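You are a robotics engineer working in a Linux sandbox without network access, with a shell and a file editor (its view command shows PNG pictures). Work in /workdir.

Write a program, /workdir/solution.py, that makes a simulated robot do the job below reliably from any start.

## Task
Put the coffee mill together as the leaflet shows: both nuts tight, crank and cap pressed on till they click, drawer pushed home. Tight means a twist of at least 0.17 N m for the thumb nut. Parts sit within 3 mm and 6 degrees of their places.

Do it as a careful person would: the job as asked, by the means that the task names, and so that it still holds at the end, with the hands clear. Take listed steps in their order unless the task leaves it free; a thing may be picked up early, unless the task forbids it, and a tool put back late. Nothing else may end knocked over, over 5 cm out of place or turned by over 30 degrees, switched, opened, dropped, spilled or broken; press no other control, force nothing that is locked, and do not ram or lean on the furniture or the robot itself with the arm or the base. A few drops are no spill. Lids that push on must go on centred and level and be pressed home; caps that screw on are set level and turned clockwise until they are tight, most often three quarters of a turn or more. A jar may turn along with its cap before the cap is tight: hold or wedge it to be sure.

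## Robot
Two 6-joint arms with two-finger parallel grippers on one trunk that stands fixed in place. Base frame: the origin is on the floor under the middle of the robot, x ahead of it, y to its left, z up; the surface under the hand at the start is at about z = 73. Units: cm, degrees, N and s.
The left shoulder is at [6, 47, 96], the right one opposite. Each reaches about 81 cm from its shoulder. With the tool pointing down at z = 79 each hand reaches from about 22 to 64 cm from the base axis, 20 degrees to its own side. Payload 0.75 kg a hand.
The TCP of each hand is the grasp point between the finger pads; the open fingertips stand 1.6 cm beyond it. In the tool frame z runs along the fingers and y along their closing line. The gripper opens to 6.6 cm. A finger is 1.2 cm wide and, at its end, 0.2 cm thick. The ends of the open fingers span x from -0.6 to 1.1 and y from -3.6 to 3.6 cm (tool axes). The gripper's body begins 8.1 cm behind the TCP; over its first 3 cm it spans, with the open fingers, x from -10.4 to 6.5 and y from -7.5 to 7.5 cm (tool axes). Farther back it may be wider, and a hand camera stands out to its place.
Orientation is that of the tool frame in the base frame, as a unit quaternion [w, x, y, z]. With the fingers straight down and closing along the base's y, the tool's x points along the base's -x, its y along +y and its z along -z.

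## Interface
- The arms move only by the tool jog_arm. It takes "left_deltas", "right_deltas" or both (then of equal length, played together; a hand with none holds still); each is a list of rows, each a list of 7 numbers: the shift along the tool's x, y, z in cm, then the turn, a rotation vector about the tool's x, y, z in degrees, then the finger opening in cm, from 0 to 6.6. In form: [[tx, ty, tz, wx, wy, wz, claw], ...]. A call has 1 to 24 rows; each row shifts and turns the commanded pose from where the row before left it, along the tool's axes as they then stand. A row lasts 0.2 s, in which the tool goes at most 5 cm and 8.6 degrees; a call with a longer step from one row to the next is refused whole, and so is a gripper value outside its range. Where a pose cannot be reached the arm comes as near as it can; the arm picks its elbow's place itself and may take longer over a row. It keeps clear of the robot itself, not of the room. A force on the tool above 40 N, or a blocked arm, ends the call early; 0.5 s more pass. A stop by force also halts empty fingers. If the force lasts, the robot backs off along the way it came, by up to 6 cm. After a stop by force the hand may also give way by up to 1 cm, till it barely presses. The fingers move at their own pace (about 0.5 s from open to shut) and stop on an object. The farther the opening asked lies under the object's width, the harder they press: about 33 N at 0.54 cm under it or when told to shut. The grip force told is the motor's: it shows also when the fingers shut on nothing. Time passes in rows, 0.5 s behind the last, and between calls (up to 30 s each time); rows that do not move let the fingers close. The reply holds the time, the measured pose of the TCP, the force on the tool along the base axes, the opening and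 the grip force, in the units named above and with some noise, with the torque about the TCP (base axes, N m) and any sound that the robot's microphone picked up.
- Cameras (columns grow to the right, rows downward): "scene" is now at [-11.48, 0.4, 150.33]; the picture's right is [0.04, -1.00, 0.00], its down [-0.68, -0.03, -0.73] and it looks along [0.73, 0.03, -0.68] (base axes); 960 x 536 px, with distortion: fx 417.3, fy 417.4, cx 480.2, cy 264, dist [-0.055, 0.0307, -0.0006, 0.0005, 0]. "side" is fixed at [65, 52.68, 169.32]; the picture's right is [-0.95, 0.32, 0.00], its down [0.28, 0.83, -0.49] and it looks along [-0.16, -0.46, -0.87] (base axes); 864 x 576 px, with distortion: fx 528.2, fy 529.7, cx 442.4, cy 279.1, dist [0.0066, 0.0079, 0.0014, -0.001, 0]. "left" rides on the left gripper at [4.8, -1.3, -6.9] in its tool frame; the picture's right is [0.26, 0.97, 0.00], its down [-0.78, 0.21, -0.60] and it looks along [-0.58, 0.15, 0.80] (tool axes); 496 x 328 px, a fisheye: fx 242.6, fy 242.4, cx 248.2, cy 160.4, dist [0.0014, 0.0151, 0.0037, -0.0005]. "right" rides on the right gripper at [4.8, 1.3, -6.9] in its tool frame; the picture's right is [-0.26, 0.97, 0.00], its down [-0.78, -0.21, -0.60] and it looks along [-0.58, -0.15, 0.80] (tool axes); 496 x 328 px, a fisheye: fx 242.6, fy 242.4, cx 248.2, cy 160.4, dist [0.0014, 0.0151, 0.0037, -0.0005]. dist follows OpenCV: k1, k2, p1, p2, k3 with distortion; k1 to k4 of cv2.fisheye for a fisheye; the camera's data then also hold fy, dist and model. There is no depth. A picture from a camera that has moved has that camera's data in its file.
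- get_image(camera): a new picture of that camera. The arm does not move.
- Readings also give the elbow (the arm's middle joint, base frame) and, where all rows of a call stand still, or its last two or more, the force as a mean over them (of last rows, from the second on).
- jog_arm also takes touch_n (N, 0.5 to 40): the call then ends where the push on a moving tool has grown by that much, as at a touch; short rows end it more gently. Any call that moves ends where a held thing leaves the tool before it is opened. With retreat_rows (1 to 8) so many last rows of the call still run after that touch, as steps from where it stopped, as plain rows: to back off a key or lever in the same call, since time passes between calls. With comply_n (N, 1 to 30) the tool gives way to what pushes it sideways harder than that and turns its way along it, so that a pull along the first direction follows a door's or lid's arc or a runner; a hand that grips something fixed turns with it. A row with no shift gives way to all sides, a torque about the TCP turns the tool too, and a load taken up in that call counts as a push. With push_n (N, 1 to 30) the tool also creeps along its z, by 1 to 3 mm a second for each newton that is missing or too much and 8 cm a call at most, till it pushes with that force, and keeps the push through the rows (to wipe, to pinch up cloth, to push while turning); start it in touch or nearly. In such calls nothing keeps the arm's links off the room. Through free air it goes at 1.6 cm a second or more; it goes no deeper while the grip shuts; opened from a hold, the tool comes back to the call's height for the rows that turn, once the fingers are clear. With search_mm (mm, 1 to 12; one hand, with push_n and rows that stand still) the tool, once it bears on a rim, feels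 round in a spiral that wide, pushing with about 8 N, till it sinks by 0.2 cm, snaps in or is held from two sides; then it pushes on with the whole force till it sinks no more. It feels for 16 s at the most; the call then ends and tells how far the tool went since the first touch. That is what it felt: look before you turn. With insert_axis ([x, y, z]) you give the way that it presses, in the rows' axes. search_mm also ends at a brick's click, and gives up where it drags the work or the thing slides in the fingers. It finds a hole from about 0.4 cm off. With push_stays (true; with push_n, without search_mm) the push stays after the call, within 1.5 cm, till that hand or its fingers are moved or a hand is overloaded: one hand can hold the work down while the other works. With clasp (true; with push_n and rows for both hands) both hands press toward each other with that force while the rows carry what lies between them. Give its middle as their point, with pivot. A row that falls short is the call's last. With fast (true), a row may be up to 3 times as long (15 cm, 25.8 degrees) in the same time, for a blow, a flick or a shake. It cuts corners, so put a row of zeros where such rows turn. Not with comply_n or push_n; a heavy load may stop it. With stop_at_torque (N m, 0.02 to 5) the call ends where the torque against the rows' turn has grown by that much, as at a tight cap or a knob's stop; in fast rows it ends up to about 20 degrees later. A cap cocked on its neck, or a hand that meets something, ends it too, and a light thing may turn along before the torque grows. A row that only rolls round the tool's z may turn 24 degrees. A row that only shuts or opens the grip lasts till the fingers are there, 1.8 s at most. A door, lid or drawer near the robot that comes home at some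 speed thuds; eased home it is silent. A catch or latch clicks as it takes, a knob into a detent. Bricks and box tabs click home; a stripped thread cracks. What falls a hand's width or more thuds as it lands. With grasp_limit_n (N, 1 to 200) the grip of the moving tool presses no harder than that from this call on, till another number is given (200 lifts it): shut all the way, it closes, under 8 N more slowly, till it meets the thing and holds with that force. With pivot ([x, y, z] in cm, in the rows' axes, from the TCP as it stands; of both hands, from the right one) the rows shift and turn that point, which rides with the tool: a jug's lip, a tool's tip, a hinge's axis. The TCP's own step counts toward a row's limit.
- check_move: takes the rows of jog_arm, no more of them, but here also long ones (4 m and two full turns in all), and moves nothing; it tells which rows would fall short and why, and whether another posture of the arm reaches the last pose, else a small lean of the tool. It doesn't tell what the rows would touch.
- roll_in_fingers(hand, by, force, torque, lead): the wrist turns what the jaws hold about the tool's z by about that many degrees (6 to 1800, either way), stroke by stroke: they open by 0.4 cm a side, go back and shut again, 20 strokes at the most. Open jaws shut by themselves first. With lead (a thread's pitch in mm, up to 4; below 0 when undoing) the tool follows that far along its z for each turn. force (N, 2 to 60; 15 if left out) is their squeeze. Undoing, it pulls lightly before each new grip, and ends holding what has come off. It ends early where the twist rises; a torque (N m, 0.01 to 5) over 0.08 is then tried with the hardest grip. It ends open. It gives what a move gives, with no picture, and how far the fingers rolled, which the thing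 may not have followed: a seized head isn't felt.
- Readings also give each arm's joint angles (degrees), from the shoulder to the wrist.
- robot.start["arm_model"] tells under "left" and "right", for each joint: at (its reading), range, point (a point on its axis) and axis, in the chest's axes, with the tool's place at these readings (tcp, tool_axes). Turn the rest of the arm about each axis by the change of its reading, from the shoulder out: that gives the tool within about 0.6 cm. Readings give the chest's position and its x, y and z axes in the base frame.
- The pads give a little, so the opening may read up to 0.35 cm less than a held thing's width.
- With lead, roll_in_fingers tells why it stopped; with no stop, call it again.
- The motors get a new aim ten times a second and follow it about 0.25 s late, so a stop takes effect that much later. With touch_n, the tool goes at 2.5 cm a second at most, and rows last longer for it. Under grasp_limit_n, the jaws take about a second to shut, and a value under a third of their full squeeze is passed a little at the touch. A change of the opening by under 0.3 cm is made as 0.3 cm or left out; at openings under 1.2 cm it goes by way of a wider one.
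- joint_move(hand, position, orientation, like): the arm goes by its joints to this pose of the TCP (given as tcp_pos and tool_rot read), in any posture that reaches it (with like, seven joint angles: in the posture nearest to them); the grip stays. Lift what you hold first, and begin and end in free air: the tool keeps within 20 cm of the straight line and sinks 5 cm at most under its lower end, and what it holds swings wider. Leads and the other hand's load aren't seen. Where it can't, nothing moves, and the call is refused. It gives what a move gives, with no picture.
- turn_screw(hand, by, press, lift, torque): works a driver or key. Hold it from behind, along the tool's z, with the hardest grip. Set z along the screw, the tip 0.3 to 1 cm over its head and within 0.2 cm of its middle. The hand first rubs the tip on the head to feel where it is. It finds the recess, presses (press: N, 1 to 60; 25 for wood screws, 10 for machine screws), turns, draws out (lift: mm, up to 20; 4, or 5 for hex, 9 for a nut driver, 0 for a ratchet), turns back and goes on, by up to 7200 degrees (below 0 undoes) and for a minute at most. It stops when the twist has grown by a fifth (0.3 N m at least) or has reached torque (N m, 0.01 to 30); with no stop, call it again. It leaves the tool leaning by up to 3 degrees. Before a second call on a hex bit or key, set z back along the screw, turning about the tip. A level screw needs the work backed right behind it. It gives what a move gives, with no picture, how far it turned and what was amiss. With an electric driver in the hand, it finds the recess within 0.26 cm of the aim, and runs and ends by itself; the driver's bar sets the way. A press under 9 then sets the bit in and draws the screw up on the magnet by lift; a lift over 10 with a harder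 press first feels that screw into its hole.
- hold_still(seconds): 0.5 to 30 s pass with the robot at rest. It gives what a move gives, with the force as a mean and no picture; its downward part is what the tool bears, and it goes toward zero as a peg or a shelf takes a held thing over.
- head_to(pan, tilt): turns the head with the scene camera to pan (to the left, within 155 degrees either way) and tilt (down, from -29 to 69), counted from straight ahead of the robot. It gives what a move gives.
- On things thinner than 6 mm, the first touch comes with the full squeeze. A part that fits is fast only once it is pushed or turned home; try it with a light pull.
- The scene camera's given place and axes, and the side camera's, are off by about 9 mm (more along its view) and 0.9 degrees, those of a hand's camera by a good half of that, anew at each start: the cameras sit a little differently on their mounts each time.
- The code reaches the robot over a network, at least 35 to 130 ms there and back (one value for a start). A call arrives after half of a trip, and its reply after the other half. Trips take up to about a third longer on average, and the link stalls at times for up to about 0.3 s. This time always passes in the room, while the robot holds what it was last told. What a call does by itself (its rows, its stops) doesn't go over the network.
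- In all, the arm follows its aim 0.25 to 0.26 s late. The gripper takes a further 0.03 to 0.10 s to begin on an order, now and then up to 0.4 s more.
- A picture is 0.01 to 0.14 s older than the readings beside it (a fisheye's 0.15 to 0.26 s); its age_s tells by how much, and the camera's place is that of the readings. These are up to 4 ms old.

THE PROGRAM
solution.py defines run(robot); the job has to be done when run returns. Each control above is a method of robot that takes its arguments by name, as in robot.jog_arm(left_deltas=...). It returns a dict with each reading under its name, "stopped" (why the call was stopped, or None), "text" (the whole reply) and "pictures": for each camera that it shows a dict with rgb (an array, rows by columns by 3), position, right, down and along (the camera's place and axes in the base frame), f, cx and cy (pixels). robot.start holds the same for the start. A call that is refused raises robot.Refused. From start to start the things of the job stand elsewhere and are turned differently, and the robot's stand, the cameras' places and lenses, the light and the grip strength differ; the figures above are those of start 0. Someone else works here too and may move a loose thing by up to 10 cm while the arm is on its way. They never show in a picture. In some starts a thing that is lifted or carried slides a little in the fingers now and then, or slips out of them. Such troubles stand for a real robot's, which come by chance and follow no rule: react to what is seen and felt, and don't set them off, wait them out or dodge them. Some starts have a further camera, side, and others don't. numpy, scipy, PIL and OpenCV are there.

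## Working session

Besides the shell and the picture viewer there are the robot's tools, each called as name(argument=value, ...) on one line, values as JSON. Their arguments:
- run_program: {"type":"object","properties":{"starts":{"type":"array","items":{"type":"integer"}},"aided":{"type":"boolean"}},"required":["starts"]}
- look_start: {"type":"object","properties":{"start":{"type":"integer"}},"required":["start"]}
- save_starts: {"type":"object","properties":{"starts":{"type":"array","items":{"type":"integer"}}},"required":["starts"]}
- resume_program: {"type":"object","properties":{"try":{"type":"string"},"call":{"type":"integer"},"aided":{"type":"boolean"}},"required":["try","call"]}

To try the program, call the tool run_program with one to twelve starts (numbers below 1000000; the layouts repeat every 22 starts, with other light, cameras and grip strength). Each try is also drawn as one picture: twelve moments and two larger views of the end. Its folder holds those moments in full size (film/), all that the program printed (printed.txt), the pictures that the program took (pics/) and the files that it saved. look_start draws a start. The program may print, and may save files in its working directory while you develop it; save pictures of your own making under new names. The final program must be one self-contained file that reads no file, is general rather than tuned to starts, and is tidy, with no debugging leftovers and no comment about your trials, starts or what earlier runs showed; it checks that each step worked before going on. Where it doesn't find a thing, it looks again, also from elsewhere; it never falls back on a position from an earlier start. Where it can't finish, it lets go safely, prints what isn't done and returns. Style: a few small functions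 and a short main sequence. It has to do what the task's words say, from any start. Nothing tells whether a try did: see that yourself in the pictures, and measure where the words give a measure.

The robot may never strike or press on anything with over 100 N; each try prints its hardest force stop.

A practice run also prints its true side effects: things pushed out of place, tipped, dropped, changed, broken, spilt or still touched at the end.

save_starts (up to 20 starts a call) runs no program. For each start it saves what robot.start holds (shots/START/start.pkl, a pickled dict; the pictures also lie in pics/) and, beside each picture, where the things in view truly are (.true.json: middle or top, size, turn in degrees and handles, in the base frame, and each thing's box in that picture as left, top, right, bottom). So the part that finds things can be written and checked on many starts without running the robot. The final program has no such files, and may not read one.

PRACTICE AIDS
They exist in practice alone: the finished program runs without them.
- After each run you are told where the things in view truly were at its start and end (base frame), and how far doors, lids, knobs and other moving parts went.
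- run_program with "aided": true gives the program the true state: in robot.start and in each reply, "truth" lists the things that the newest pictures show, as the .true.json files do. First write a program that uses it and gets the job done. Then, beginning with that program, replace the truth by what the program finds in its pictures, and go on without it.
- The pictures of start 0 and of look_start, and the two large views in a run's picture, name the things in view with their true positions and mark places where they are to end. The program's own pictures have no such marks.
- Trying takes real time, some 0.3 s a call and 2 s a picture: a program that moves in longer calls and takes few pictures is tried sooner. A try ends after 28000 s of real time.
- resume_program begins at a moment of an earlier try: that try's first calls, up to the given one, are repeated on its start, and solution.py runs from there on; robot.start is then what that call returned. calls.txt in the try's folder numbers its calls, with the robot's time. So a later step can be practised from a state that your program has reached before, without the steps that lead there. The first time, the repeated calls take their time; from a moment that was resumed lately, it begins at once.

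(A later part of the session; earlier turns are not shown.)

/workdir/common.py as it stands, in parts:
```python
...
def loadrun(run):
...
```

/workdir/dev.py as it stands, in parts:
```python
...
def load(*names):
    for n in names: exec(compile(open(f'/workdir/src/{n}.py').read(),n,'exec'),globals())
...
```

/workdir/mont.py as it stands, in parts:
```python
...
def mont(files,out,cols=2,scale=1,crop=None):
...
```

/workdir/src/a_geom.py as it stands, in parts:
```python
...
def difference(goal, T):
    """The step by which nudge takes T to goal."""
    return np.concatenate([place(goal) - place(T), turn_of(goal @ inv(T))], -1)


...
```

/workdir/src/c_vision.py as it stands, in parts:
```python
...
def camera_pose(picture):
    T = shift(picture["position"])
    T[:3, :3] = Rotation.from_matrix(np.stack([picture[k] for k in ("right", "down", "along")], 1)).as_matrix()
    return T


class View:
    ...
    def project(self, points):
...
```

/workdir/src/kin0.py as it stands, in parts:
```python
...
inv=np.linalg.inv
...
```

```bash
cd /workdir; cat src/kin0.py src/exp0.py dev.py pf.py common.py m0.py
```

```text
import numpy as np, os, pickle, time
from scipy.spatial.transform import Rotation as Rot
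def quat2R(q): return Rot.from_quat([q[1],q[2],q[3],q[0]]).as_matrix()
def R2quat(R):
    q=Rot.from_matrix(R).as_quat(); return [float(q[3]),float(q[0]),float(q[1]),float(q[2])]
def rv(v): return Rot.from_rotvec(np.radians(v)).as_matrix()
def rax(i,a):
    a=np.radians(np.asarray(a,float));R=np.zeros(a.shape+(3,3));j,k=(i+1)%3,(i+2)%3
    R[...,i,i]=1;R[...,j,j]=R[...,k,k]=np.cos(a);R[...,k,j]=np.sin(a);R[...,j,k]=-np.sin(a);return R
def pose(R,p):
    R=np.asarray(R,float);p=np.asarray(p,float);sh=np.broadcast_shapes(R.shape[:-2],p.shape[:-1])
    T=np.zeros(sh+(4,4));T[...,:3,:3]=R;T[...,:3,3]=p;T[...,3,3]=1;return T
inv=np.linalg.inv
def aim(az,tilt,roll=0): return rax(2,az)@rax(1,180-np.asarray(tilt,float))@rax(2,roll)
L1,L2,L3,OFF=30.58,30.0,19.98,11.25
LO=np.array([-175,-104,2,-175,-105,-175.]);HI=np.array([175,70,178,175,126,175.])
SH={'left':np.array([6,47,96.]),'right':np.array([6,-47,96.])}
SG={'left':np.array([-1,1,1,-1,1,-1.]),'right':np.ones(6)}
def fk(side,q):
    q=np.asarray(q,float);A=rax(2,q[...,0]);U=A@rax(1,q[...,1]+OFF);F=A@rax(1,q[...,1]+q[...,2])
    R=F@rax(2,q[...,3])@rax(1,q[...,4])@rax(2,q[...,5])
    return pose(R,SH[side]+L1*U[...,2]+L2*F[...,2]+L3*R[...,2])
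def wrap(a): return (a+180)%360-180
def ik(side,T,flip=False):
    R=T[...,:3,:3];w=T[...,:3,3]-L3*R[...,2]-SH[side];d=np.linalg.norm(w,axis=-1)
    az=np.degrees(np.arctan2(w[...,1],w[...,0]))
    with np.errstate(invalid='ignore'):
        e=np.degrees(np.arccos((d*d-L1*L1-L2*L2)/(2*L1*L2)))+OFF
        s=np.degrees(np.arccos(w[...,2]/d)-np.arccos((d*d+L1*L1-L2*L2)/(2*L1*d)))-OFF
    M=np.swapaxes(rax(2,az)@rax(1,s+e),-1,-2)@R
    b=np.degrees(np.arccos(np.clip(M[...,2,2],-1,1)));r=np.degrees(np.arctan2(M[...,1,2],M[...,0,2]));t=np.degrees(np.arctan2(M[...,2,1],-M[...,2,0]))
    if flip: b,r,t=-b,wrap(r+180),wrap(t+180)
    return np.stack([az,s,e,r,b,t],-1)
def joints(d,side): return np.delete(np.array(d[side+'_joint angles']),2)*SG[side]
def tcp(d,side): return pose(quat2R(d[side+'_tool_rot']),d[side+'_tcp_pos'])
def campose(p): return pose(np.stack([p['right'],p['down'],p['along']],1),p['position'])
LOG=[]
class Arm:
    def __init__(s,robot,side):
        s.r=robot;s.side=side;s.take(robot.start);s.cmd=s.T.copy();s.qc=s.q.copy();s.g=6.6
        s.cam=inv(s.T)@campose(robot.start['pictures'][side])
    def take(s,d):
        s.last=d;s.T=tcp(d,s.side);s.q=joints(d,s.side)
    def play(s,Ts,**kw):
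        rows=[]
        for T in Ts:
            D=inv(s.cmd)@T;s.cmd=T
            rows.append([*map(float,D[:3,3]),*map(float,Rot.from_matrix(D[:3,:3]).as_rotvec(degrees=True)),float(s.g)])
        for i in range(0,len(rows),24):
            d=s.r.jog_arm(**{s.side+'_deltas':rows[i:i+24]},**kw);s.take(d)
            if d['stopped']: print('STOP',d['stopped']);break
        return d
    def goq(s,q,rate=1.):
        n=1
        while True:
            Ts=fk(s.side,np.linspace(s.qc,q,n+1));D=inv(Ts[:-1])@Ts[1:]
            if np.linalg.norm(D[:,:3,3],axis=1).max()<4.5*rate and Rot.from_matrix(D[:,:3,:3]).magnitude().max()<.14*rate and np.abs(q-s.qc).max()/n<10*rate:break
            n+=1
        s.qc=np.array(q,float);d=s.play(list(Ts[1:])+[Ts[-1]])
        pass
    def snap(s,tag,camera=None):
        camera=camera or s.side
        d=s.r.get_image(camera=camera);p=d['pictures'][camera]
        LOG.append(dict(tag=tag,side=s.side,camera=camera,pic=p,T=s.T,q=s.q,qc=s.qc,last={k:v for k,v in s.last.items() if k not in('pictures','text')},truth=d.get('truth')))
GP=np.array([[x,y,z] for x,y,z in [(a,b,1.6) for a in(-.6,1.1) for b in(-3.6,0,3.6)]+[(a,b,-3) for a in(-2.5,2.5) for b in(-6,0,6)]+[(a,b,c) for a in(-10.4,-5,0,6.5) for b in(-7.5,-3.5,0,3.5,7.5) for c in(-8.1,-11,-15)]+[(5.5,0,-6)]+[(a,b,c) for a in(-3,3) for b in (-3,3) for c in(-20,-24)]])
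def clear(T,truth):
    P=np.einsum('...ij,nj->...ni',T[...,:3,:3],GP)+T[...,None,:3,3]
    d=P[...,2]-74.5
    d=np.minimum(d,72+np.clip(P[...,2]-75,0,30)*.3-P[...,0]+np.where(P[...,1]<-8,8,0))
    for t in truth:
        if 'board' in t['name'] or 'leaflet' in t['name']:continue
        r=max(t['size'][:2])/2*(1.3 if 'box' in t['name'] else 1)
        d=np.minimum(d,np.maximum(np.linalg.norm(P[...,:2]-t['centre'][:2],axis=-1)-r,P[...,2]-t['foot_top_z'][1]))
    return d.min(-1)
def okq(q,m=4):
    return np.all((q>LO+m)&(q<HI-m),-1)&(q[...,2]>25)&(q[...,4]>15)
def viewq(arm,target,dist,elev,azim,truth,rng,up=8):
    n=6000
    R=aim(rng.uniform(-180,180,n),rng.uniform(0,60,n),rng.uniform(-180,180,n))
    ray=R@arm.cam[:3,:3]@np.array([0,-np.sin(np.radians(up)),np.cos(np.radians(up))])
    dd=dist+rng.exponential(2,n)
    T=pose(R,np.array(target)-dd[:,None]*ray-R@arm.cam[:3,3]);q=ik(arm.side,T)
    want=aim(azim,90-elev)[:,2]
    cost=np.degrees(np.arccos(np.clip(ray@want,-1,1)))+3*dd+.03*np.abs(q[:,5])+.05*np.abs(q[:,3])
    ok=okq(q)&(clear(T,truth)>1.8)
    if not ok.any():return None
    return q[np.argmin(np.where(ok,cost,1e9))]
def raised(arm,q):
    q=q.copy()
    while fk(arm.side,q)[2,3]<103: q[1]-=2
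    return q
def travel(arm,q,truth):
    if clear(fk(arm.side,np.linspace(arm.qc,q,30)),truth).min()<1.5:
        arm.goq(raised(arm,arm.qc));arm.goq(raised(arm,q))
    arm.goq(q)
def park(arm):
    s=1 if arm.side=='left' else -1
    arm.goq(raised(arm,arm.qc));arm.goq(ik(arm.side,pose(aim(0,0),[35,42*s,106])))
def alltruth(robot):
    return robot.start['truth']
import os;os.environ["OMP_NUM_THREADS"]=os.environ["OPENBLAS_NUM_THREADS"]="1"
import sys,pickle,time,glob,json;sys.path.insert(0,"/workdir/src")
from PIL import Image
from mont import mont
def load(*names):
    for n in names: exec(compile(open(f'/workdir/src/{n}.py').read(),n,'exec'),globals())
load('a_geom','c_vision')
np.set_printoptions(precision=2,suppress=True,linewidth=170)
def overlay(v,bodies,screens=(),S=3,at=None,half=None,col=(0,255,255),spacing=4):
    im=cv2.resize(v.picture['rgb'],None,fx=S,fy=S,interpolation=cv2.INTER_CUBIC)
    for k,b in enumerate(bodies):
        p,t=v.outline(b,[*bodies,*screens],spacing)
        for u in v.project(carry(b.world(),p)):
            cv2.circle(im,tuple(np.rint(((u+.5)*S-.5)*16).astype(int)),14,col,-1,cv2.LINE_AA,4)
    if at is not None:
        c=np.rint((v.project(np.array(at,float))+.5)*S).astype(int);h=int(half*S)
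        im=np.array(Image.fromarray(im).crop((c[0]-h,c[1]-h,c[0]+h,c[1]+h)))
    return im
from dev import *
from scipy.sparse import lil_matrix
def P_(p): return type('P',(),p)
def paramfit(build,p,keys,cases,reaches=(6,4,4,3,3,2,2),psig=.3,spacing=3,quiet=False):
    """cases: list of (view, bodies, screens); build(p)->dict name->Shape; bodies with .name in dict get that shape"""
    p0=dict(p);free=list(dict.fromkeys(n for v,bs,sc in cases for b in [*bs,v.camera] for n in b.chain() if n.slack is not None))
    idx={n:i for i,n in enumerate(free)};K=len(keys);N=K+6*len(free)
    for reach in reaches:
        S=build(p);Sd=[build({**p,k:p[k]+1e-3}) for k in keys];blocks=[]
        for v,bs,sc in cases:
            for b in [*bs,*sc,*v.robot_parts]:
                if getattr(b,'name',None) in S:b.shape=S[b.name]
        for v,bs,sc in cases:
            for b in bs:
                T=b.world();eye=carry(inv(T),v.eye());st=spacing*max(8,norm(eye-b.shape.middle))/v.f
                pts,tan,ok=b.shape.edges(eye,st);ok&=v.covers(v.project(carry(T,pts)))
                if getattr(b,'keep',None):ok&=b.keep(pts)
                ii=np.flatnonzero(ok)
                if len(ii)==0:continue
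                ii=ii[v.unhidden(carry(T,pts[ii]),{*bs,*sc,*v.robot_parts})]
                if len(ii)==0:continue
                loc=[n for n in dict.fromkeys(b.chain()+v.camera.chain()) if n in idx]
                rows,off,cl=edge_rows(v,b,pts[ii],tan[ii],loc,reach);J=np.zeros((len(ii),K))
                if getattr(b,'name',None) in S:
                    px,nn=v.trace(b,pts[ii],tan[ii])
                    for k in range(K):
                        q=Sd[k][b.name].edges(eye,st)[0]
                        if len(q)==len(pts) and np.abs(q-pts)[ii].max()<.05:J[:,k]=((v.project(carry(T,q[ii]))-px)*nn).sum(1)/1e-3
                cols=np.concatenate([np.arange(K)]+[K+6*idx[n]+np.arange(6) for n in loc]).astype(int)
                blocks.append((cols,np.hstack([J,rows]),off,cl*min(1,200/len(ii))))
        prior=np.concatenate([np.full(K,psig)]+[n.slack for n in free])**-2.
        pull=prior*np.concatenate([[p0[k]-p[k] for k in keys]]+[difference(n.anchor,n.pose) for n in free]);step=np.zeros(N)
        for scale in (reach,reach/2,reach/4,reach/4):
            H=np.diag(prior);g=pull.copy()
            for cols,J,off,cl in blocks:
                W=J.T*(cl/(1+((off-J@step[cols])/scale)**2)/(.5*reach)**2);H[np.ix_(cols,cols)]+=W@J;g[cols]+=W@off
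            step=np.linalg.solve(H,g)
        for k in range(K):p[keys[k]]+=step[k]
        for n,i in idx.items():n.pose=nudge(n.pose,step[K+6*i:K+6*i+6])
    sd=np.sqrt(np.diag(inv(H))[:K])
    sup=np.concatenate([cl*np.exp(-(off-J@step[cols])**2) for cols,J,off,cl in blocks]).sum()/np.concatenate([b[3] for b in blocks]).sum()
    if not quiet:print(' '.join(f'{k}={p[k]:.2f}'+('?' if s>.05 else '') for k,s in zip(keys,sd)),'| inliers',round(sup,2))
    S=build(p)
    for v,bs,sc in cases:
        for b in [*bs,*sc]:
            if getattr(b,'name',None) in S:b.shape=S[b.name]
    return p
def named(name,b): b.name=name;return b
from pf import *
import m0
def finger(s):
    wedge=[(x,y,1.6) for x in(-.5,.48) for y in(0,.16)]+[(x,y,-3.7) for x in(-2.39,1.53) for y in(.52,2.51)]
    kn=[(x,y,z) for x,z in[(1.53,-3.7),(2.1,-4.3),(2.4,-5.1),(2.2,-5.8),(1.8,-8.1),(-2.3,-8.1),(-3,-5.5),(-2.39,-3.7)] for y in(.55,2.65)]
    return Shape(Hull('black',np.array(wedge)*[1,s,1])),Shape(Hull('black',np.array(kn)*[1,s,1]))
FING={s:finger(s) for s in(1,-1)}
def fingers(hand,g): return [Body(FING[s][k],shift(Y*s*g/2),parent=hand) for k in(0,1) for s in(1,-1)]
def calib_mount(pics,gaps,C0):
    cam=Body(None,C0,(.6,.4));best=[]
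    fs=fingers(None,gaps[0]);v=View(pics[0],cam,fs)
    for dz in np.arange(-1.5,1.6,.3):
        cam.pose=C0@shift(Z*dz);d,s=slide(v,fs[:2],[],36);best.append((s,cam.pose@shift([-d[0]*8.5/242,-d[1]*8.5/242,0])))
    cam.pose=max(best,key=lambda b:b[0])[1]
    cases=[]
    for p,g in zip(pics,gaps):
        fs=fingers(None,g)
        for f in fs:f.keep=lambda p:p[:,2]>-2
        cases.append((View(p,cam,fs),fs[:2],[]))
    paramfit(lambda p:{}, {},[],cases,reaches=(10,8,6,4,3,2,2),quiet=True)
    return cam.pose
def loadrun(run):
    D=pickle.load(open(f'runs/{run}/log.pkl','rb'));D['mount']={}
    for side in('left','right'):
        es=[e for e in D['log'] if e['camera']==side];C0=inv(es[0]['T'])@camera_pose(es[0]['pic'])
        own=[e for e in es if e['tag']=='own' and e['last'][side+'_finger_gap']>1][::-1] or es[::5]
        D['mount'][side]=calib_mount([e['pic'] for e in own],[e['last'][side+'_finger_gap'] for e in own],C0)
        for e in es:
            e['hand']=Body(None,e['T'],(.8,3));e['view']=View(e['pic'],Body(None,D['mount'][side],parent=e['hand']),fingers(e['hand'],e['last'][side+'_finger_gap']))
    D['F']=m0.fixture(D['truth']);return D
def localise(e,B,screens=(),rolls=(-6,-3,0,3,6),reach=24):
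    v,h=e['view'],e['hand'];M=v.camera.pose;T0=h.pose;res=[]
    for r in rolls:
        h.pose=T0@M@spin(Z,r)@inv(M);d,s=slide(v,B,screens,reach)
        h.pose=h.pose@M@turn(np.degrees([d[1],-d[0],0])/v.f)@inv(M);res.append((s,h.pose))
    out=[]
    for s,T in sorted(res,key=lambda r:-r[0])[:3]:
        h.pose=T;fit([v],B,screens,reaches=(10,8,6,6,4,4,3,2));out.append((sum(b.support*b.points for b in B)/(1e-6+sum(b.points for b in B)),h.pose))
    e['support'],h.pose=max(out,key=lambda r:r[0])
from dev import *
BOX=dict(b=6.4,bh=.95,w=5.6,t=5.98,th=.72,h=7.6,so=2.09,si=1.35,sh=.72,sx=4.44,sr=.29,st=1.73,ow=2.92,oh=4.6,lw=3.05,l0=5.14,l1=6.51)
def mkbox(p):
    g=type('P',(),p)
    stud=[(0,0),(g.sr,0),(g.sr,g.st-.08),(g.sr-.08,g.st),(0,g.st)]
    return Shape(block('walnut',(-g.b,g.b),(-g.b,g.b),(0,g.bh)),block('walnut',(-g.t,g.t),(-g.t,g.t),(g.h-g.th,g.h)),
      block('walnut',(-g.w,g.w),(g.ow,g.w),(g.bh,g.oh)),block('walnut',(-g.w,g.w),(-g.w,-g.ow),(g.bh,g.oh)),block('walnut',(-g.w,g.w),(-g.w,g.w),(g.oh,g.h-g.th)),
      block('brass',(-g.w-.02,-g.w+.5),(-g.lw,g.lw),(g.l0,g.l1)),
      Lathe('iron',[(g.si,0),(g.so,0),(g.so,g.sh),(g.si+.15,g.sh),(g.si,g.sh-.15)],shift([0,0,g.h])),
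      Lathe('steel',stud,shift([-g.sx,g.sx,g.h])),Lathe('steel',stud,shift([g.sx,-g.sx,g.h])))
BOARD=Shape(block('wood',(-14,12),(-35,35),(-1.5,0)))
def fixture(truth):
    t=[t for t in truth if 'box' in t['name']][0];return shift([t['centre'][0],t['centre'][1],74.5])
def coarse(v,bodies,screens=(),reach=24):
    d,s=slide(v,bodies,screens,reach);C=v.camera.world()
    v.camera.pose=v.camera.pose@turn(np.degrees([d[1],-d[0],0])/v.f)
    return d,s
if __name__=='__main__':
    ims=[]
    D=pickle.load(open('runs/005_start0/log.pkl','rb'));F=fixture(D['truth'])
    B=[Body(mkbox(BOX),F),Body(BOARD,F)]
    for e in D['log']:
        if 'box' not in e['tag']:continue
        v=View(e['pic'],Body(None,camera_pose(e['pic']),(.7,4)));t=time.time()
        d=coarse(v,B);fit([v],B,reaches=(10,8,6,6,4,4,3,2));print(d,difference(v.camera.pose,v.camera.anchor),B[0].support,B[1].support,time.time()-t)
        ims.append(overlay(v,B,S=1.5))
    mont(ims[1:3]+ims[6:8],'v/a.png',2)
```

```bash
cd /workdir; cat m1.py m2.py m3.py m4.py m5.py mont.py dump.py; cat solution.py | sed -n 100,120p; python3 -c "
import pickle
for r in ['005_start0','005_start2','005_start7','006_start0']:
    D=pickle.load(open(f'runs/{r}/log.pkl','rb'));print(r,D.keys(),[(e['tag'],e['camera']) for e in D['log']])
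"
```

```text
from pf import *
FP=dict(x0=-.5,x1=.5,t=.2,a0=-2.0,a1=1.7,i0=.35,i1=.35,o0=2.3,o1=2.4)
def mkf(p):
    g=P_(p);c=np.array([(g.x0,0,1.6),(g.x1,0,1.6),(g.x0,g.t,1.6),(g.x1,g.t,1.6),(g.a0,g.i0,-3.7),(g.a1,g.i0,-3.7),(g.a0,g.o1,-3.7),(g.a1,g.o1,-3.7)])
    return {'f+':Shape(Hull('black',c)),'f-':Shape(Hull('black',c*[1,-1,1]))}
cases=[];mounts=[];S=mkf(FP)
for run in ('006_start0','006_start2','006_start3'):
    D=pickle.load(open(f'runs/{run}/log.pkl','rb'))
    for side in('left','right'):
        es=[e for e in D['log'] if e['tag']=='own' and e['side']==side and e['last'][side+'_finger_gap']>1]
        cam=Body(None,inv(es[0]['T'])@camera_pose(es[0]['pic']),(.4,.3));cs=[]
        for e in es:
            g=e['last'][side+'_finger_gap'];fs=[named('f+',Body(S['f+'],shift(Y*g/2))),named('f-',Body(S['f-'],shift(-Y*g/2)))]
            for f in fs:f.keep=lambda p:p[:,2]>-2
            cs.append((View(e['pic'],cam),fs,[]))
        best=[]
        for dz in np.arange(-.9,1,.3):
            cam.pose=nudge(cam.anchor,np.array([0,0,dz,0,0,0]));d,s=slide(cs[-1][0],cs[-1][1],[],24);best.append((s,cam.pose@shift([-d[0]*9/242,-d[1]*9/242,0])))
        cam.pose=max(best,key=lambda b:b[0])[1];cases+=cs;mounts.append(cam)
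paramfit(mkf,FP,[],cases,reaches=(10,8,6,6,4,4))
for r in range(2):paramfit(mkf,FP,['x1','t','a0','a1','i0','o1'],cases)
for m in mounts:print(difference(m.pose,m.anchor))
mont([overlay(*cases[i],S=2)[200:] for i in (3,2,5,22)],'v/a.png',2)
from common import *
BOX=m0.BOX;cases=[];Ds={}
for run in ('006_start0','006_start2','006_start3'):
    D=Ds[run]=loadrun(run);B=[named('box',Body(m0.mkbox(BOX),D['F'])),named('board',Body(m0.BOARD,D['F']))]
    for e in D['log']:
        if e['tag']=='box':localise(e,B);cases.append((e['view'],B,[]));e['B']=B
def mk(p):return dict(box=m0.mkbox(p),board=Shape(block('wood',(p['x0'],p['x1']),(-p['y1'],p['y1']),(-1.5,0))))
BOX.update(x0=-14,x1=12,y1=35)
for r in range(2):
    paramfit(mk,BOX,[k for k in BOX if k not in('x0','x1','y1')],cases[::2])
    for D in Ds.values():
        for e in D['log']:
            if e['tag']=='box':
                e['B'][0].shape=m0.mkbox(BOX);e['hand'].pose=e['T'];localise(e,e['B'])
paramfit(mk,BOX,list(BOX),cases,reaches=(3,2,2))
pickle.dump({r:[dict(side=e['side'],q=e['q'],qc=e['qc'],T=e['T'],true=e['hand'].pose,sup=e['support'],spread=e['hand'].spread,last=e['last']) for e in D['log'] if e['tag']=='box'] for r,D in Ds.items()},open('armerr.pkl','wb'))
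print(np.array([e['support'] for e in Ds['006_start0']['log'] if e['tag']=='box']))
es=[e for e in Ds['006_start0']['log'] if e['tag']=='box']
mont([overlay(e['view'],e['B'],S=3,at=Ds['006_start0']['F'][:3,3]+[0,0,4.5],half=105) for e in es[3::9]],'v/a.png',3)
from common import *
A=pickle.load(open('armerr.pkl','rb'))
for run in A:
    D=loadrun(run);B=[Body(m0.mkbox(m0.BOX),D['F']),Body(m0.BOARD,D['F'])]
    for e,a in zip([e for e in D['log'] if e['tag']=='box'],A[run]):
        e['hand'].pose=a['true'];fit([e['view']],B,reaches=(4,3,2,2));a['true']=e['hand'].pose;a['spread']=e['hand'].spread
pickle.dump(A,open('armerr.pkl','wb'))
from dev import *
import kin0
from scipy.optimize import least_squares
A=pickle.load(open('armerr.pkl','rb'))
def jac(side,q):
    T=kin0.fk(side,q);return np.stack([difference(kin0.fk(side,q+.01*e),T)/.01 for e in np.eye(6)],-1)
def grav(side,q):
    # gravity torque shape per joint
    def h(q):
        T=kin0.fk(side,q);w=place(T)-20*axis_z(T);el=np.cos(np.radians(q[1]+11.25))*30.6
        return (el*.5*1.+(el+w[2]-96)/2*.8+(w[2]-96)*.3+(carry(T,np.array([-1.,0,-10]))[2]-96)*.7)*.098
    return np.array([(h(q+.01*e)-h(q))/np.radians(.01) for e in np.eye(6)])
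for run in A:
  for side in('left','right'):
    es=[a for a in A[run] if a['side']==side and a['sup']>.5];print(run,side,len(es))
    for mode in ('q+tool','+grav','+fric'):
        rows=[];ys=[]
        for a in es:
            q=kin0.ik(side,a['T']);J=jac(side,q);R=a['T'][:3,:3];B=np.zeros((6,6));B[:3,:3]=B[3:,3:]=R
            cols=[J,B]
            if mode!='q+tool':cols.append(J*grav(side,q)*np.array([0,.1,.2,1,1,0]))
            if mode=='+fric':cols.append(J*np.tanh((a['qc']-a['q'])/.2)*.3)
            rows.append(np.hstack(cols));ys.append(difference(a['true'],a['T']))
        W=np.array([10,10,10,3,3,3.]);M=np.concatenate([r*W[:,None] for r in rows]);y=np.concatenate([v*W for v in ys])
        x=np.linalg.solve(M.T@M+np.eye(M.shape[1])*.3,M.T@y);res=(y-M@x).reshape(-1,6)/W
        print('  ',mode,'rms',res.std(0),'q',x[:6].round(1),'tool',x[6:12].round(2),x[12:].round(1))
from dev import *
import kin0
from plot import plot
def jac(side,q):
    T=kin0.fk(side,q);return np.stack([difference(kin0.fk(side,q+.01*e),T)/.01 for e in np.eye(6)],-1)
def getq(d,side):
    q=kin0.joints(d,side);J=jac(side,q);W=np.array([100]*3+[25]*3)
    return q+np.linalg.lstsq(np.vstack([J*W[:,None],np.eye(6)*25]),np.r_[difference(kin0.tcp(d,side),kin0.fk(side,q))*W,np.zeros(6)],rcond=None)[0]
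ims=[]
for run in ('007_start0','007_start4'):
  O=pickle.load(open(f'runs/{run}/log.pkl','rb'))
  for side in('right','left'):
    es=[e for e in O if e['side']==side];qc=np.array([e['qc'] for e in es]);q=np.array([getq(e['last'],side) for e in es])
    tau=np.array([(jac(side,x)*np.array([.01]*3+[np.pi/180]*3)[:,None]*180/np.pi).T@np.r_[e['last'][side+'_ft_force'],e['last'][side+'_torque']] for e,x in zip(es,q)])
    k=[np.polyfit((qc-q)[:,j],tau[:,j],1) for j in range(6)]
    print(run,side,'K Nm/rad',np.array(k)[:,0]*57.3,'zero',-np.array(k)[:,1]/np.array(k)[:,0],'res deg',np.array([np.std(tau[:,j]-np.polyval(k[j],(qc-q)[:,j]))/abs(k[j][0]) for j in range(6)]),'\n   band',(qc-q).min(0),(qc-q).max(0))
    f=np.array([e['tag']=='fine' for e in es])
    ims+=[plot([np.c_[qc[m,j]-qc[0,j],q[m,j]-qc[0,j]] for m in(~f,f)],300,220,f'{j}') for j in range(6)]
mont(ims,'v/a.png',6)
import sys
from PIL import Image
def mont(files,out,cols=2,scale=1,crop=None):
    ims=[Image.open(f).convert('RGB') if isinstance(f,str) else (Image.fromarray(f) if not isinstance(f,Image.Image) else f) for f in files]
    if crop: ims=[i.crop(crop) for i in ims]
    ims=[i.resize((int(i.width*scale),int(i.height*scale)),Image.LANCZOS) for i in ims]
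    w=max(i.width for i in ims);h=max(i.height for i in ims)
    rows=(len(ims)+cols-1)//cols
    M=Image.new('RGB',(w*cols,h*rows))
    for k,i in enumerate(ims): M.paste(i,((k%cols)*w,(k//cols)*h))
    M.save(out)
if __name__=='__main__':
    mont(sys.argv[4:],sys.argv[1],int(sys.argv[2]),float(sys.argv[3]))
import json,glob,sys
for s in range(int(sys.argv[1]),int(sys.argv[2])):
    seen={}
    for f in sorted(glob.glob(f'shots/{s}/pics/*.true.json')):
        for t in json.load(open(f))['things']:
            seen[(t['name'],tuple(t['centre']))]=t
    print('--',s)
    for k,t in sorted(seen.items()):
        print('  %-18s'%t['name'],t['centre'],t['size'],t['yaw'],t['tilt'],t['foot_top_z'],{a:b for a,b in t.items() if a not in('name','centre','size','yaw','tilt','foot_top_z','box')} or '')
    return robot.start['truth']
def run(robot):
    L=Arm(robot,'left');R=Arm(robot,'right');out=[]
    park(L);park(R)
    def rec(a,tag): out.append(dict(tag=tag,side=a.side,qc=a.qc.copy(),last={k:v for k,v in a.last.items() if k not in('pictures','text','truth')}))
    for a,T in ((R,pose(aim(40,40),[55.5,0.5,92])),(L,pose(aim(-40,10,20),[40,15,85]))):
        q0=ik(a.side,T);a.goq(raised(a,q0));a.goq(q0);rec(a,'go')
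        for s,n in ((-1,16),(1,24),(-1,24),(1,8)):
            for k in range(n):
                a.qc=a.qc+s*.2;a.play([fk(a.side,a.qc)]);rec(a,'step')
        for k in range(3):
            a.take(robot.hold_still(seconds=3));rec(a,'hold')
        for s,n in ((-1,30),(1,30)):
            for k in range(n):
                a.qc=a.qc+s*np.array([.05,.1,.05,.05,.05,.05]);a.play([fk(a.side,a.qc)]);rec(a,'fine')
        park(a)
    pickle.dump(out,open('log.pkl','wb'))
005_start0 dict_keys(['log', 'truth']) [('scene', 'scene'), ('side', 'side'), ('burr spindle', 'left'), ('burr spindle', 'left'), ('burr spindle', 'left'), ('burr spindle', 'left'), ('grounds drawer', 'left'), ('grounds drawer', 'left'), ('grounds drawer', 'left'), ('grounds drawer', 'left'), ('mill crank', 'left'), ('mill crank', 'left'), ('mill crank', 'left'), ('mill crank', 'left'), ('mill box', 'left'), ('mill box', 'left'), ('mill box', 'left'), ('mill box', 'left'), ('burr ring', 'right'), ('burr ring', 'right'), ('burr ring', 'right'), ('burr ring', 'right'), ('bean hopper', 'right'), ('bean hopper', 'right'), ('bean hopper', 'right'), ('bean hopper', 'right'), ('hopper lid', 'right'), ('hopper lid', 'right'), ('hopper lid', 'right'), ('hopper lid', 'right'), ('setting collar', 'right'), ('setting collar', 'right'), ('setting collar', 'right'), ('setting collar', 'right'), ('thumb nut', 'right'), ('thumb nut', 'right'), ('thumb nut', 'right'), ('thumb nut', 'right'), ('thumb nut', 'right'), ('thumb nut', 'right'), ('thumb nut', 'right'), ('thumb nut', 'right'), ('spindle cap', 'right'), ('spindle cap', 'right'), ('spindle cap', 'right'), ('spindle cap', 'right'), ('mill box', 'right'), ('mill box', 'right'), ('mill box', 'right'), ('mill box', 'right')]
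005_start2 dict_keys(['log', 'truth']) [('scene', 'scene'), ('side', 'side'), ('burr spindle', 'left'), ('burr spindle', 'left'), ('burr spindle', 'left'), ('burr spindle', 'left'), ('burr ring', 'left'), ('burr ring', 'left'), ('burr ring', 'left'), ('burr ring', 'left'), ('grounds drawer', 'left'), ('grounds drawer', 'left'), ('grounds drawer', 'left'), ('grounds drawer', 'left'), ('mill crank', 'left'), ('mill crank', 'left'), ('mill crank', 'left'), ('mill crank', 'left'), ('mill box', 'left'), ('mill box', 'left'), ('mill box', 'left'), ('mill box', 'left'), ('bean hopper', 'right'), ('bean hopper', 'right'), ('bean hopper', 'right'), ('bean hopper', 'right'), ('hopper lid', 'right'), ('hopper lid', 'right'), ('hopper lid', 'right'), ('hopper lid', 'right'), ('setting collar', 'right'), ('setting collar', 'right'), ('setting collar', 'right'), ('setting collar', 'right'), ('thumb nut', 'right'), ('thumb nut', 'right'), ('thumb nut', 'right'), ('thumb nut', 'right'), ('thumb nut', 'right'), ('thumb nut', 'right'), ('thumb nut', 'right'), ('thumb nut', 'right'), ('spindle cap', 'right'), ('spindle cap', 'right'), ('spindle cap', 'right'), ('spindle cap', 'right'), ('mill box', 'right'), ('mill box', 'right'), ('mill box', 'right'), ('mill box', 'right')]
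005_start7 dict_keys(['log', 'truth']) [('scene', 'scene'), ('side', 'side'), ('burr spindle', 'left'), ('burr spindle', 'left'), ('burr spindle', 'left'), ('burr spindle', 'left'), ('burr ring', 'left'), ('burr ring', 'left'), ('burr ring', 'left'), ('burr ring', 'left'), ('grounds drawer', 'left'), ('grounds drawer', 'left'), ('grounds drawer', 'left'), ('grounds drawer', 'left'), ('mill crank', 'left'), ('mill crank', 'left'), ('mill crank', 'left'), ('mill crank', 'left'), ('mill box', 'left'), ('mill box', 'left'), ('mill box', 'left'), ('mill box', 'left'), ('bean hopper', 'right'), ('bean hopper', 'right'), ('bean hopper', 'right'), ('bean hopper', 'right'), ('hopper lid', 'right'), ('hopper lid', 'right'), ('hopper lid', 'right'), ('hopper lid', 'right'), ('setting collar', 'right'), ('setting collar', 'right'), ('setting collar', 'right'), ('setting collar', 'right'), ('thumb nut', 'right'), ('thumb nut', 'right'), ('thumb nut', 'right'), ('thumb nut', 'right'), ('thumb nut', 'right'), ('thumb nut', 'right'), ('thumb nut', 'right'), ('thumb nut', 'right'), ('spindle cap', 'right'), ('spindle cap', 'right'), ('spindle cap', 'right'), ('spindle cap', 'right'), ('mill box', 'right'), ('mill box', 'right'), ('mill box', 'right'), ('mill box', 'right')]
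006_start0 dict_keys(['log', 'truth']) [('scene', 'scene'), ('side', 'side'), ('own', 'left'), ('own', 'left'), ('own', 'left'), ('own', 'left'), ('own', 'left'), ('own', 'right'), ('own', 'right'), ('own', 'right'), ('own', 'right'), ('own', 'right'), ('box', 'left'), ('box', 'left'), ('box', 'left'), ('box', 'left'), ('box', 'left'), ('box', 'left'), ('box', 'left'), ('box', 'left'), ('box', 'left'), ('box', 'left'), ('box', 'left'), ('box', 'left'), ('box', 'left'), ('box', 'left'), ('box', 'left'), ('box', 'left'), ('box', 'left'), ('box', 'left'), ('box', 'left'), ('box', 'left'), ('box', 'left'), ('box', 'left'), ('box', 'left'), ('box', 'left'), ('box', 'left'), ('box', 'left'), ('box', 'left'), ('box', 'left'), ('box', 'right'), ('box', 'right'), ('box', 'right'), ('box', 'right'), ('box', 'right'), ('box', 'right'), ('box', 'right'), ('box', 'right'), ('box', 'right'), ('box', 'right'), ('box', 'right'), ('box', 'right'), ('box', 'right'), ('box', 'right'), ('box', 'right'), ('box', 'right'), ('box', 'right'), ('box', 'right'), ('box', 'right'), ('box', 'right'), ('box', 'right'), ('box', 'right'), ('box', 'right'), ('box', 'right'), ('box', 'right'), ('box', 'right'), ('box', 'right'), ('box', 'right'), ('other', 'right'), ('other', 'right'), ('other', 'right'), ('other', 'right'), ('other', 'right'), ('other', 'right'), ('other', 'right'), ('other', 'right'), ('other', 'right'), ('other', 'right'), ('other', 'right'), ('other', 'right'), ('other', 'right'), ('other', 'right'), ('other', 'right'), ('other', 'right'), ('other', 'right'), ('other', 'right')]
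```

View /workdir/start0/pics/000_scene.png

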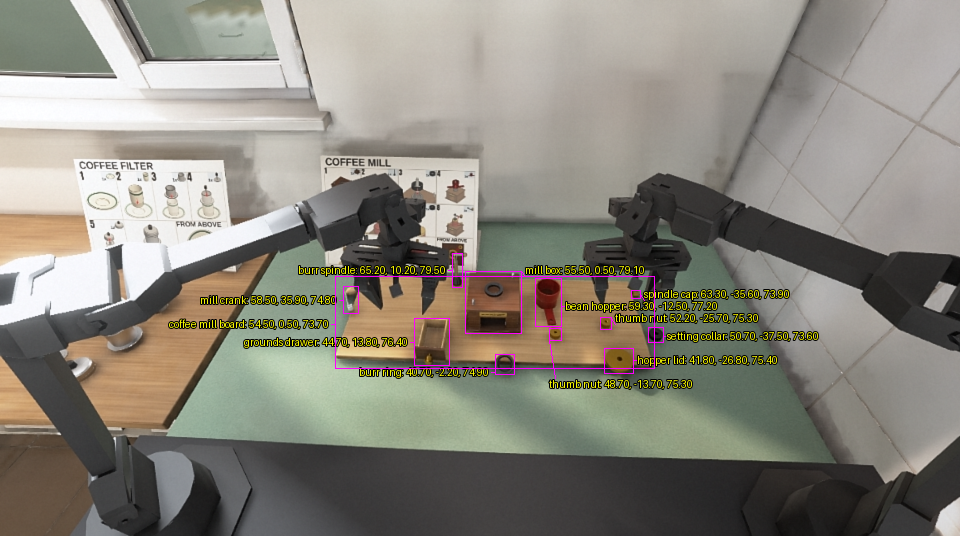

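View /workdir/start0/pics/000_side.png

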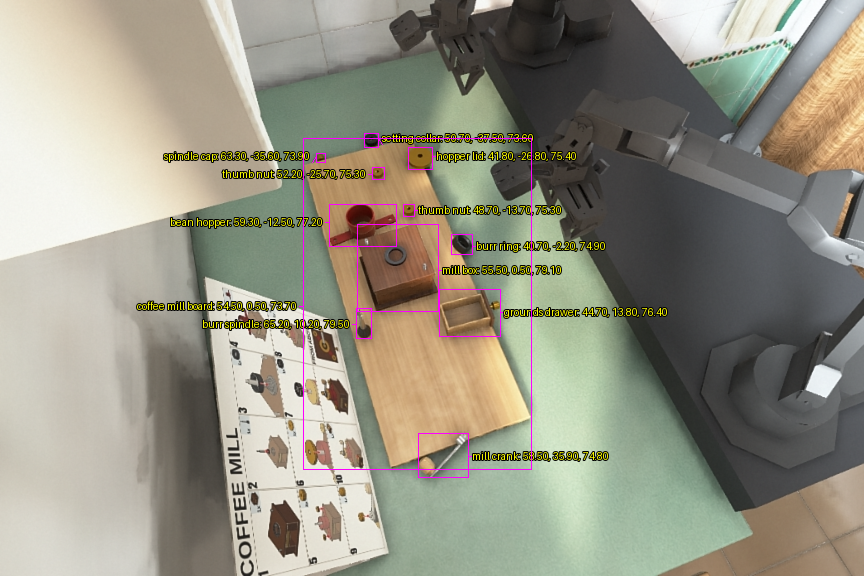

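```bash
cd /workdir; cat > m6.py <<'EOF'
from common import *
Ds={}
for run in ('005_start0','005_start2','005_start7'):
    D=Ds[run]=loadrun(run)
    for s in('left','right'):
        e=[e for e in D['log'] if e['camera']==s][0]
        print(run,s,difference(D['mount'][s],inv(e['T'])@camera_pose(e['pic'])))
    for t in D['truth']:print('  ',t['name'],t['centre'],t['size'],t['yaw'],t['tilt'],t['foot_top_z'])
def crop(e,c,half,S):
    v=e['view'];c=np.rint(v.project(np.array(c,float))).astype(int)
    return Image.fromarray(v.picture['rgb']).crop((c[0]-half,c[1]-half,c[0]+half,c[1]+half)).resize((S,S),Image.BICUBIC)
for name,half in (('burr spindle',100),('bean hopper',120),('mill crank',100),('grounds drawer',120)):
    ims=[]
    for run,D in Ds.items():
        t=[t for t in D['truth'] if t['name']==name][0]
        ims+=[crop(e,t['centre'],half,400) for e in D['log'] if e['tag']==name]
    mont(ims,f'v/p_{name.split()[1]}.png',4)
EOF
python3 m6.py
```

```text
005_start0 left [-0.43  0.12  0.36  0.33 -0.35 -0.26]
005_start0 right [ 0.2   0.35 -0.52 -0.32 -0.22  0.41]
   burr spindle [65.2, 10.2, 79.5] [2.6, 2.6, 10.0] -70.0 0 [74.5, 84.5]
   burr ring [40.7, -2.2, 74.9] [4.1, 4.1, 1.6] 144.0 38 [72.5, 77.2]
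   bean hopper [59.3, -12.5, 77.2] [14.6, 5.7, 5.4] -173.0 0 [74.5, 79.9]
   hopper lid [41.8, -26.8, 75.4] [5.6, 5.6, 1.7] -149.0 0 [74.5, 76.2]
   setting collar [50.7, -37.5, 73.6] [3.1, 3.1, 1.2] -27.0 180 [73.0, 74.2]
   grounds drawer [44.7, 13.8, 76.4] [6.6, 11.3, 3.9] -93.0 0 [74.5, 78.4]
   thumb nut [48.7, -13.7, 75.3] [2.4, 2.4, 1.6] -56.0 0 [74.5, 76.1]
   thumb nut [52.2, -25.7, 75.3] [2.4, 2.4, 1.6] 2.0 0 [74.5, 76.1]
   mill crank [58.5, 35.9, 74.8] [9.4, 2.4, 3.3] 25.0 85 [72.6, 77.1]
   spindle cap [63.3, -35.6, 73.9] [1.8, 1.8, 1.8] 179.0 90 [72.6, 75.1]
   mill box [55.5, 0.5, 79.1] [12.8, 12.8, 9.3] -90.0 0 [74.5, 83.8]
   coffee mill board [54.5, 0.5, 73.7] [70.0, 26.0, 1.5] -90.0 0 [73.0, 74.5]
005_start2 left [-0.43 -0.5   1.86  0.05 -0.32  0.51]
005_start2 right [-0.84 -0.07 -0.36  0.16  0.1  -0.38]
   burr spindle [66.4, 23.8, 79.5] [2.6, 2.6, 10.0] 142.0 0 [74.5, 84.5]
   burr ring [52.8, 24.7, 75.3] [4.1, 4.1, 1.6] 73.0 0 [74.5, 76.1]
   bean hopper [54.5, -14.5, 77.2] [14.6, 5.7, 5.4] 0.0 0 [74.5, 79.9]
   hopper lid [67.0, -23.7, 75.4] [5.6, 5.6, 1.7] 80.0 0 [74.5, 76.2]
   setting collar [42.4, -12.7, 75.1] [3.1, 3.1, 1.2] -35.0 0 [74.5, 75.7]
   grounds drawer [39.8, 4.0, 76.1] [6.6, 11.3, 3.9] -26.0 15 [72.7, 79.4]
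   thumb nut [53.2, -27.4, 75.3] [2.4, 2.4, 1.6] -16.0 0 [74.5, 76.1]
   thumb nut [62.3, -29.7, 75.3] [2.4, 2.4, 1.6] -167.0 0 [74.5, 76.1]
   mill crank [55.3, 38.6, 74.6] [9.4, 2.4, 3.3] -14.0 0 [73.0, 76.3]
   spindle cap [49.6, -9.0, 75.4] [1.8, 1.8, 1.8] -130.0 0 [74.5, 76.3]
   mill box [55.5, 0.5, 79.1] [12.8, 12.8, 9.3] -90.0 0 [74.5, 83.8]
   coffee mill board [54.5, 0.5, 73.7] [70.0, 26.0, 1.5] -90.0 0 [73.0, 74.5]
005_start7 left [-0.5   0.21  0.54 -0.49 -0.3  -0.33]
005_start7 right [-0.    0.46 -0.07 -0.77 -0.47 -0.09]
   burr spindle [59.3, 32.4, 78.0] [2.6, 2.6, 10.0] -7.0 0 [73.0, 83.0]
   burr ring [45.3, 21.1, 75.3] [4.1, 4.1, 1.6] -176.0 0 [74.5, 76.1]
   bean hopper [54.5, -19.5, 77.2] [14.6, 5.7, 5.4] 0.0 0 [74.5, 79.9]
   hopper lid [68.4, -32.2, 74.9] [5.6, 5.6, 1.7] -63.0 32 [72.2, 77.7]
   setting collar [48.8, -37.4, 75.1] [3.1, 3.1, 1.2] 96.0 0 [74.5, 75.7]
   grounds drawer [40.1, 10.7, 76.1] [6.6, 11.3, 3.9] -133.0 15 [72.6, 79.7]
   thumb nut [67.1, -20.8, 75.3] [2.4, 2.4, 1.6] -102.0 0 [74.5, 76.1]
   thumb nut [37.9, -15.5, 73.8] [2.4, 2.4, 1.6] -91.0 180 [73.0, 74.6]
   mill crank [58.6, 21.0, 75.6] [9.4, 2.4, 3.3] 86.0 85 [74.3, 77.0]
   spindle cap [59.0, -34.9, 75.4] [1.8, 1.8, 1.8] -142.0 0 [74.5, 76.3]
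   mill box [55.5, -4.5, 79.1] [12.8, 12.8, 9.3] -90.0 0 [74.5, 83.8]
   coffee mill board [54.5, -4.5, 73.7] [70.0, 26.0, 1.5] -90.0 0 [73.0, 74.5]
```

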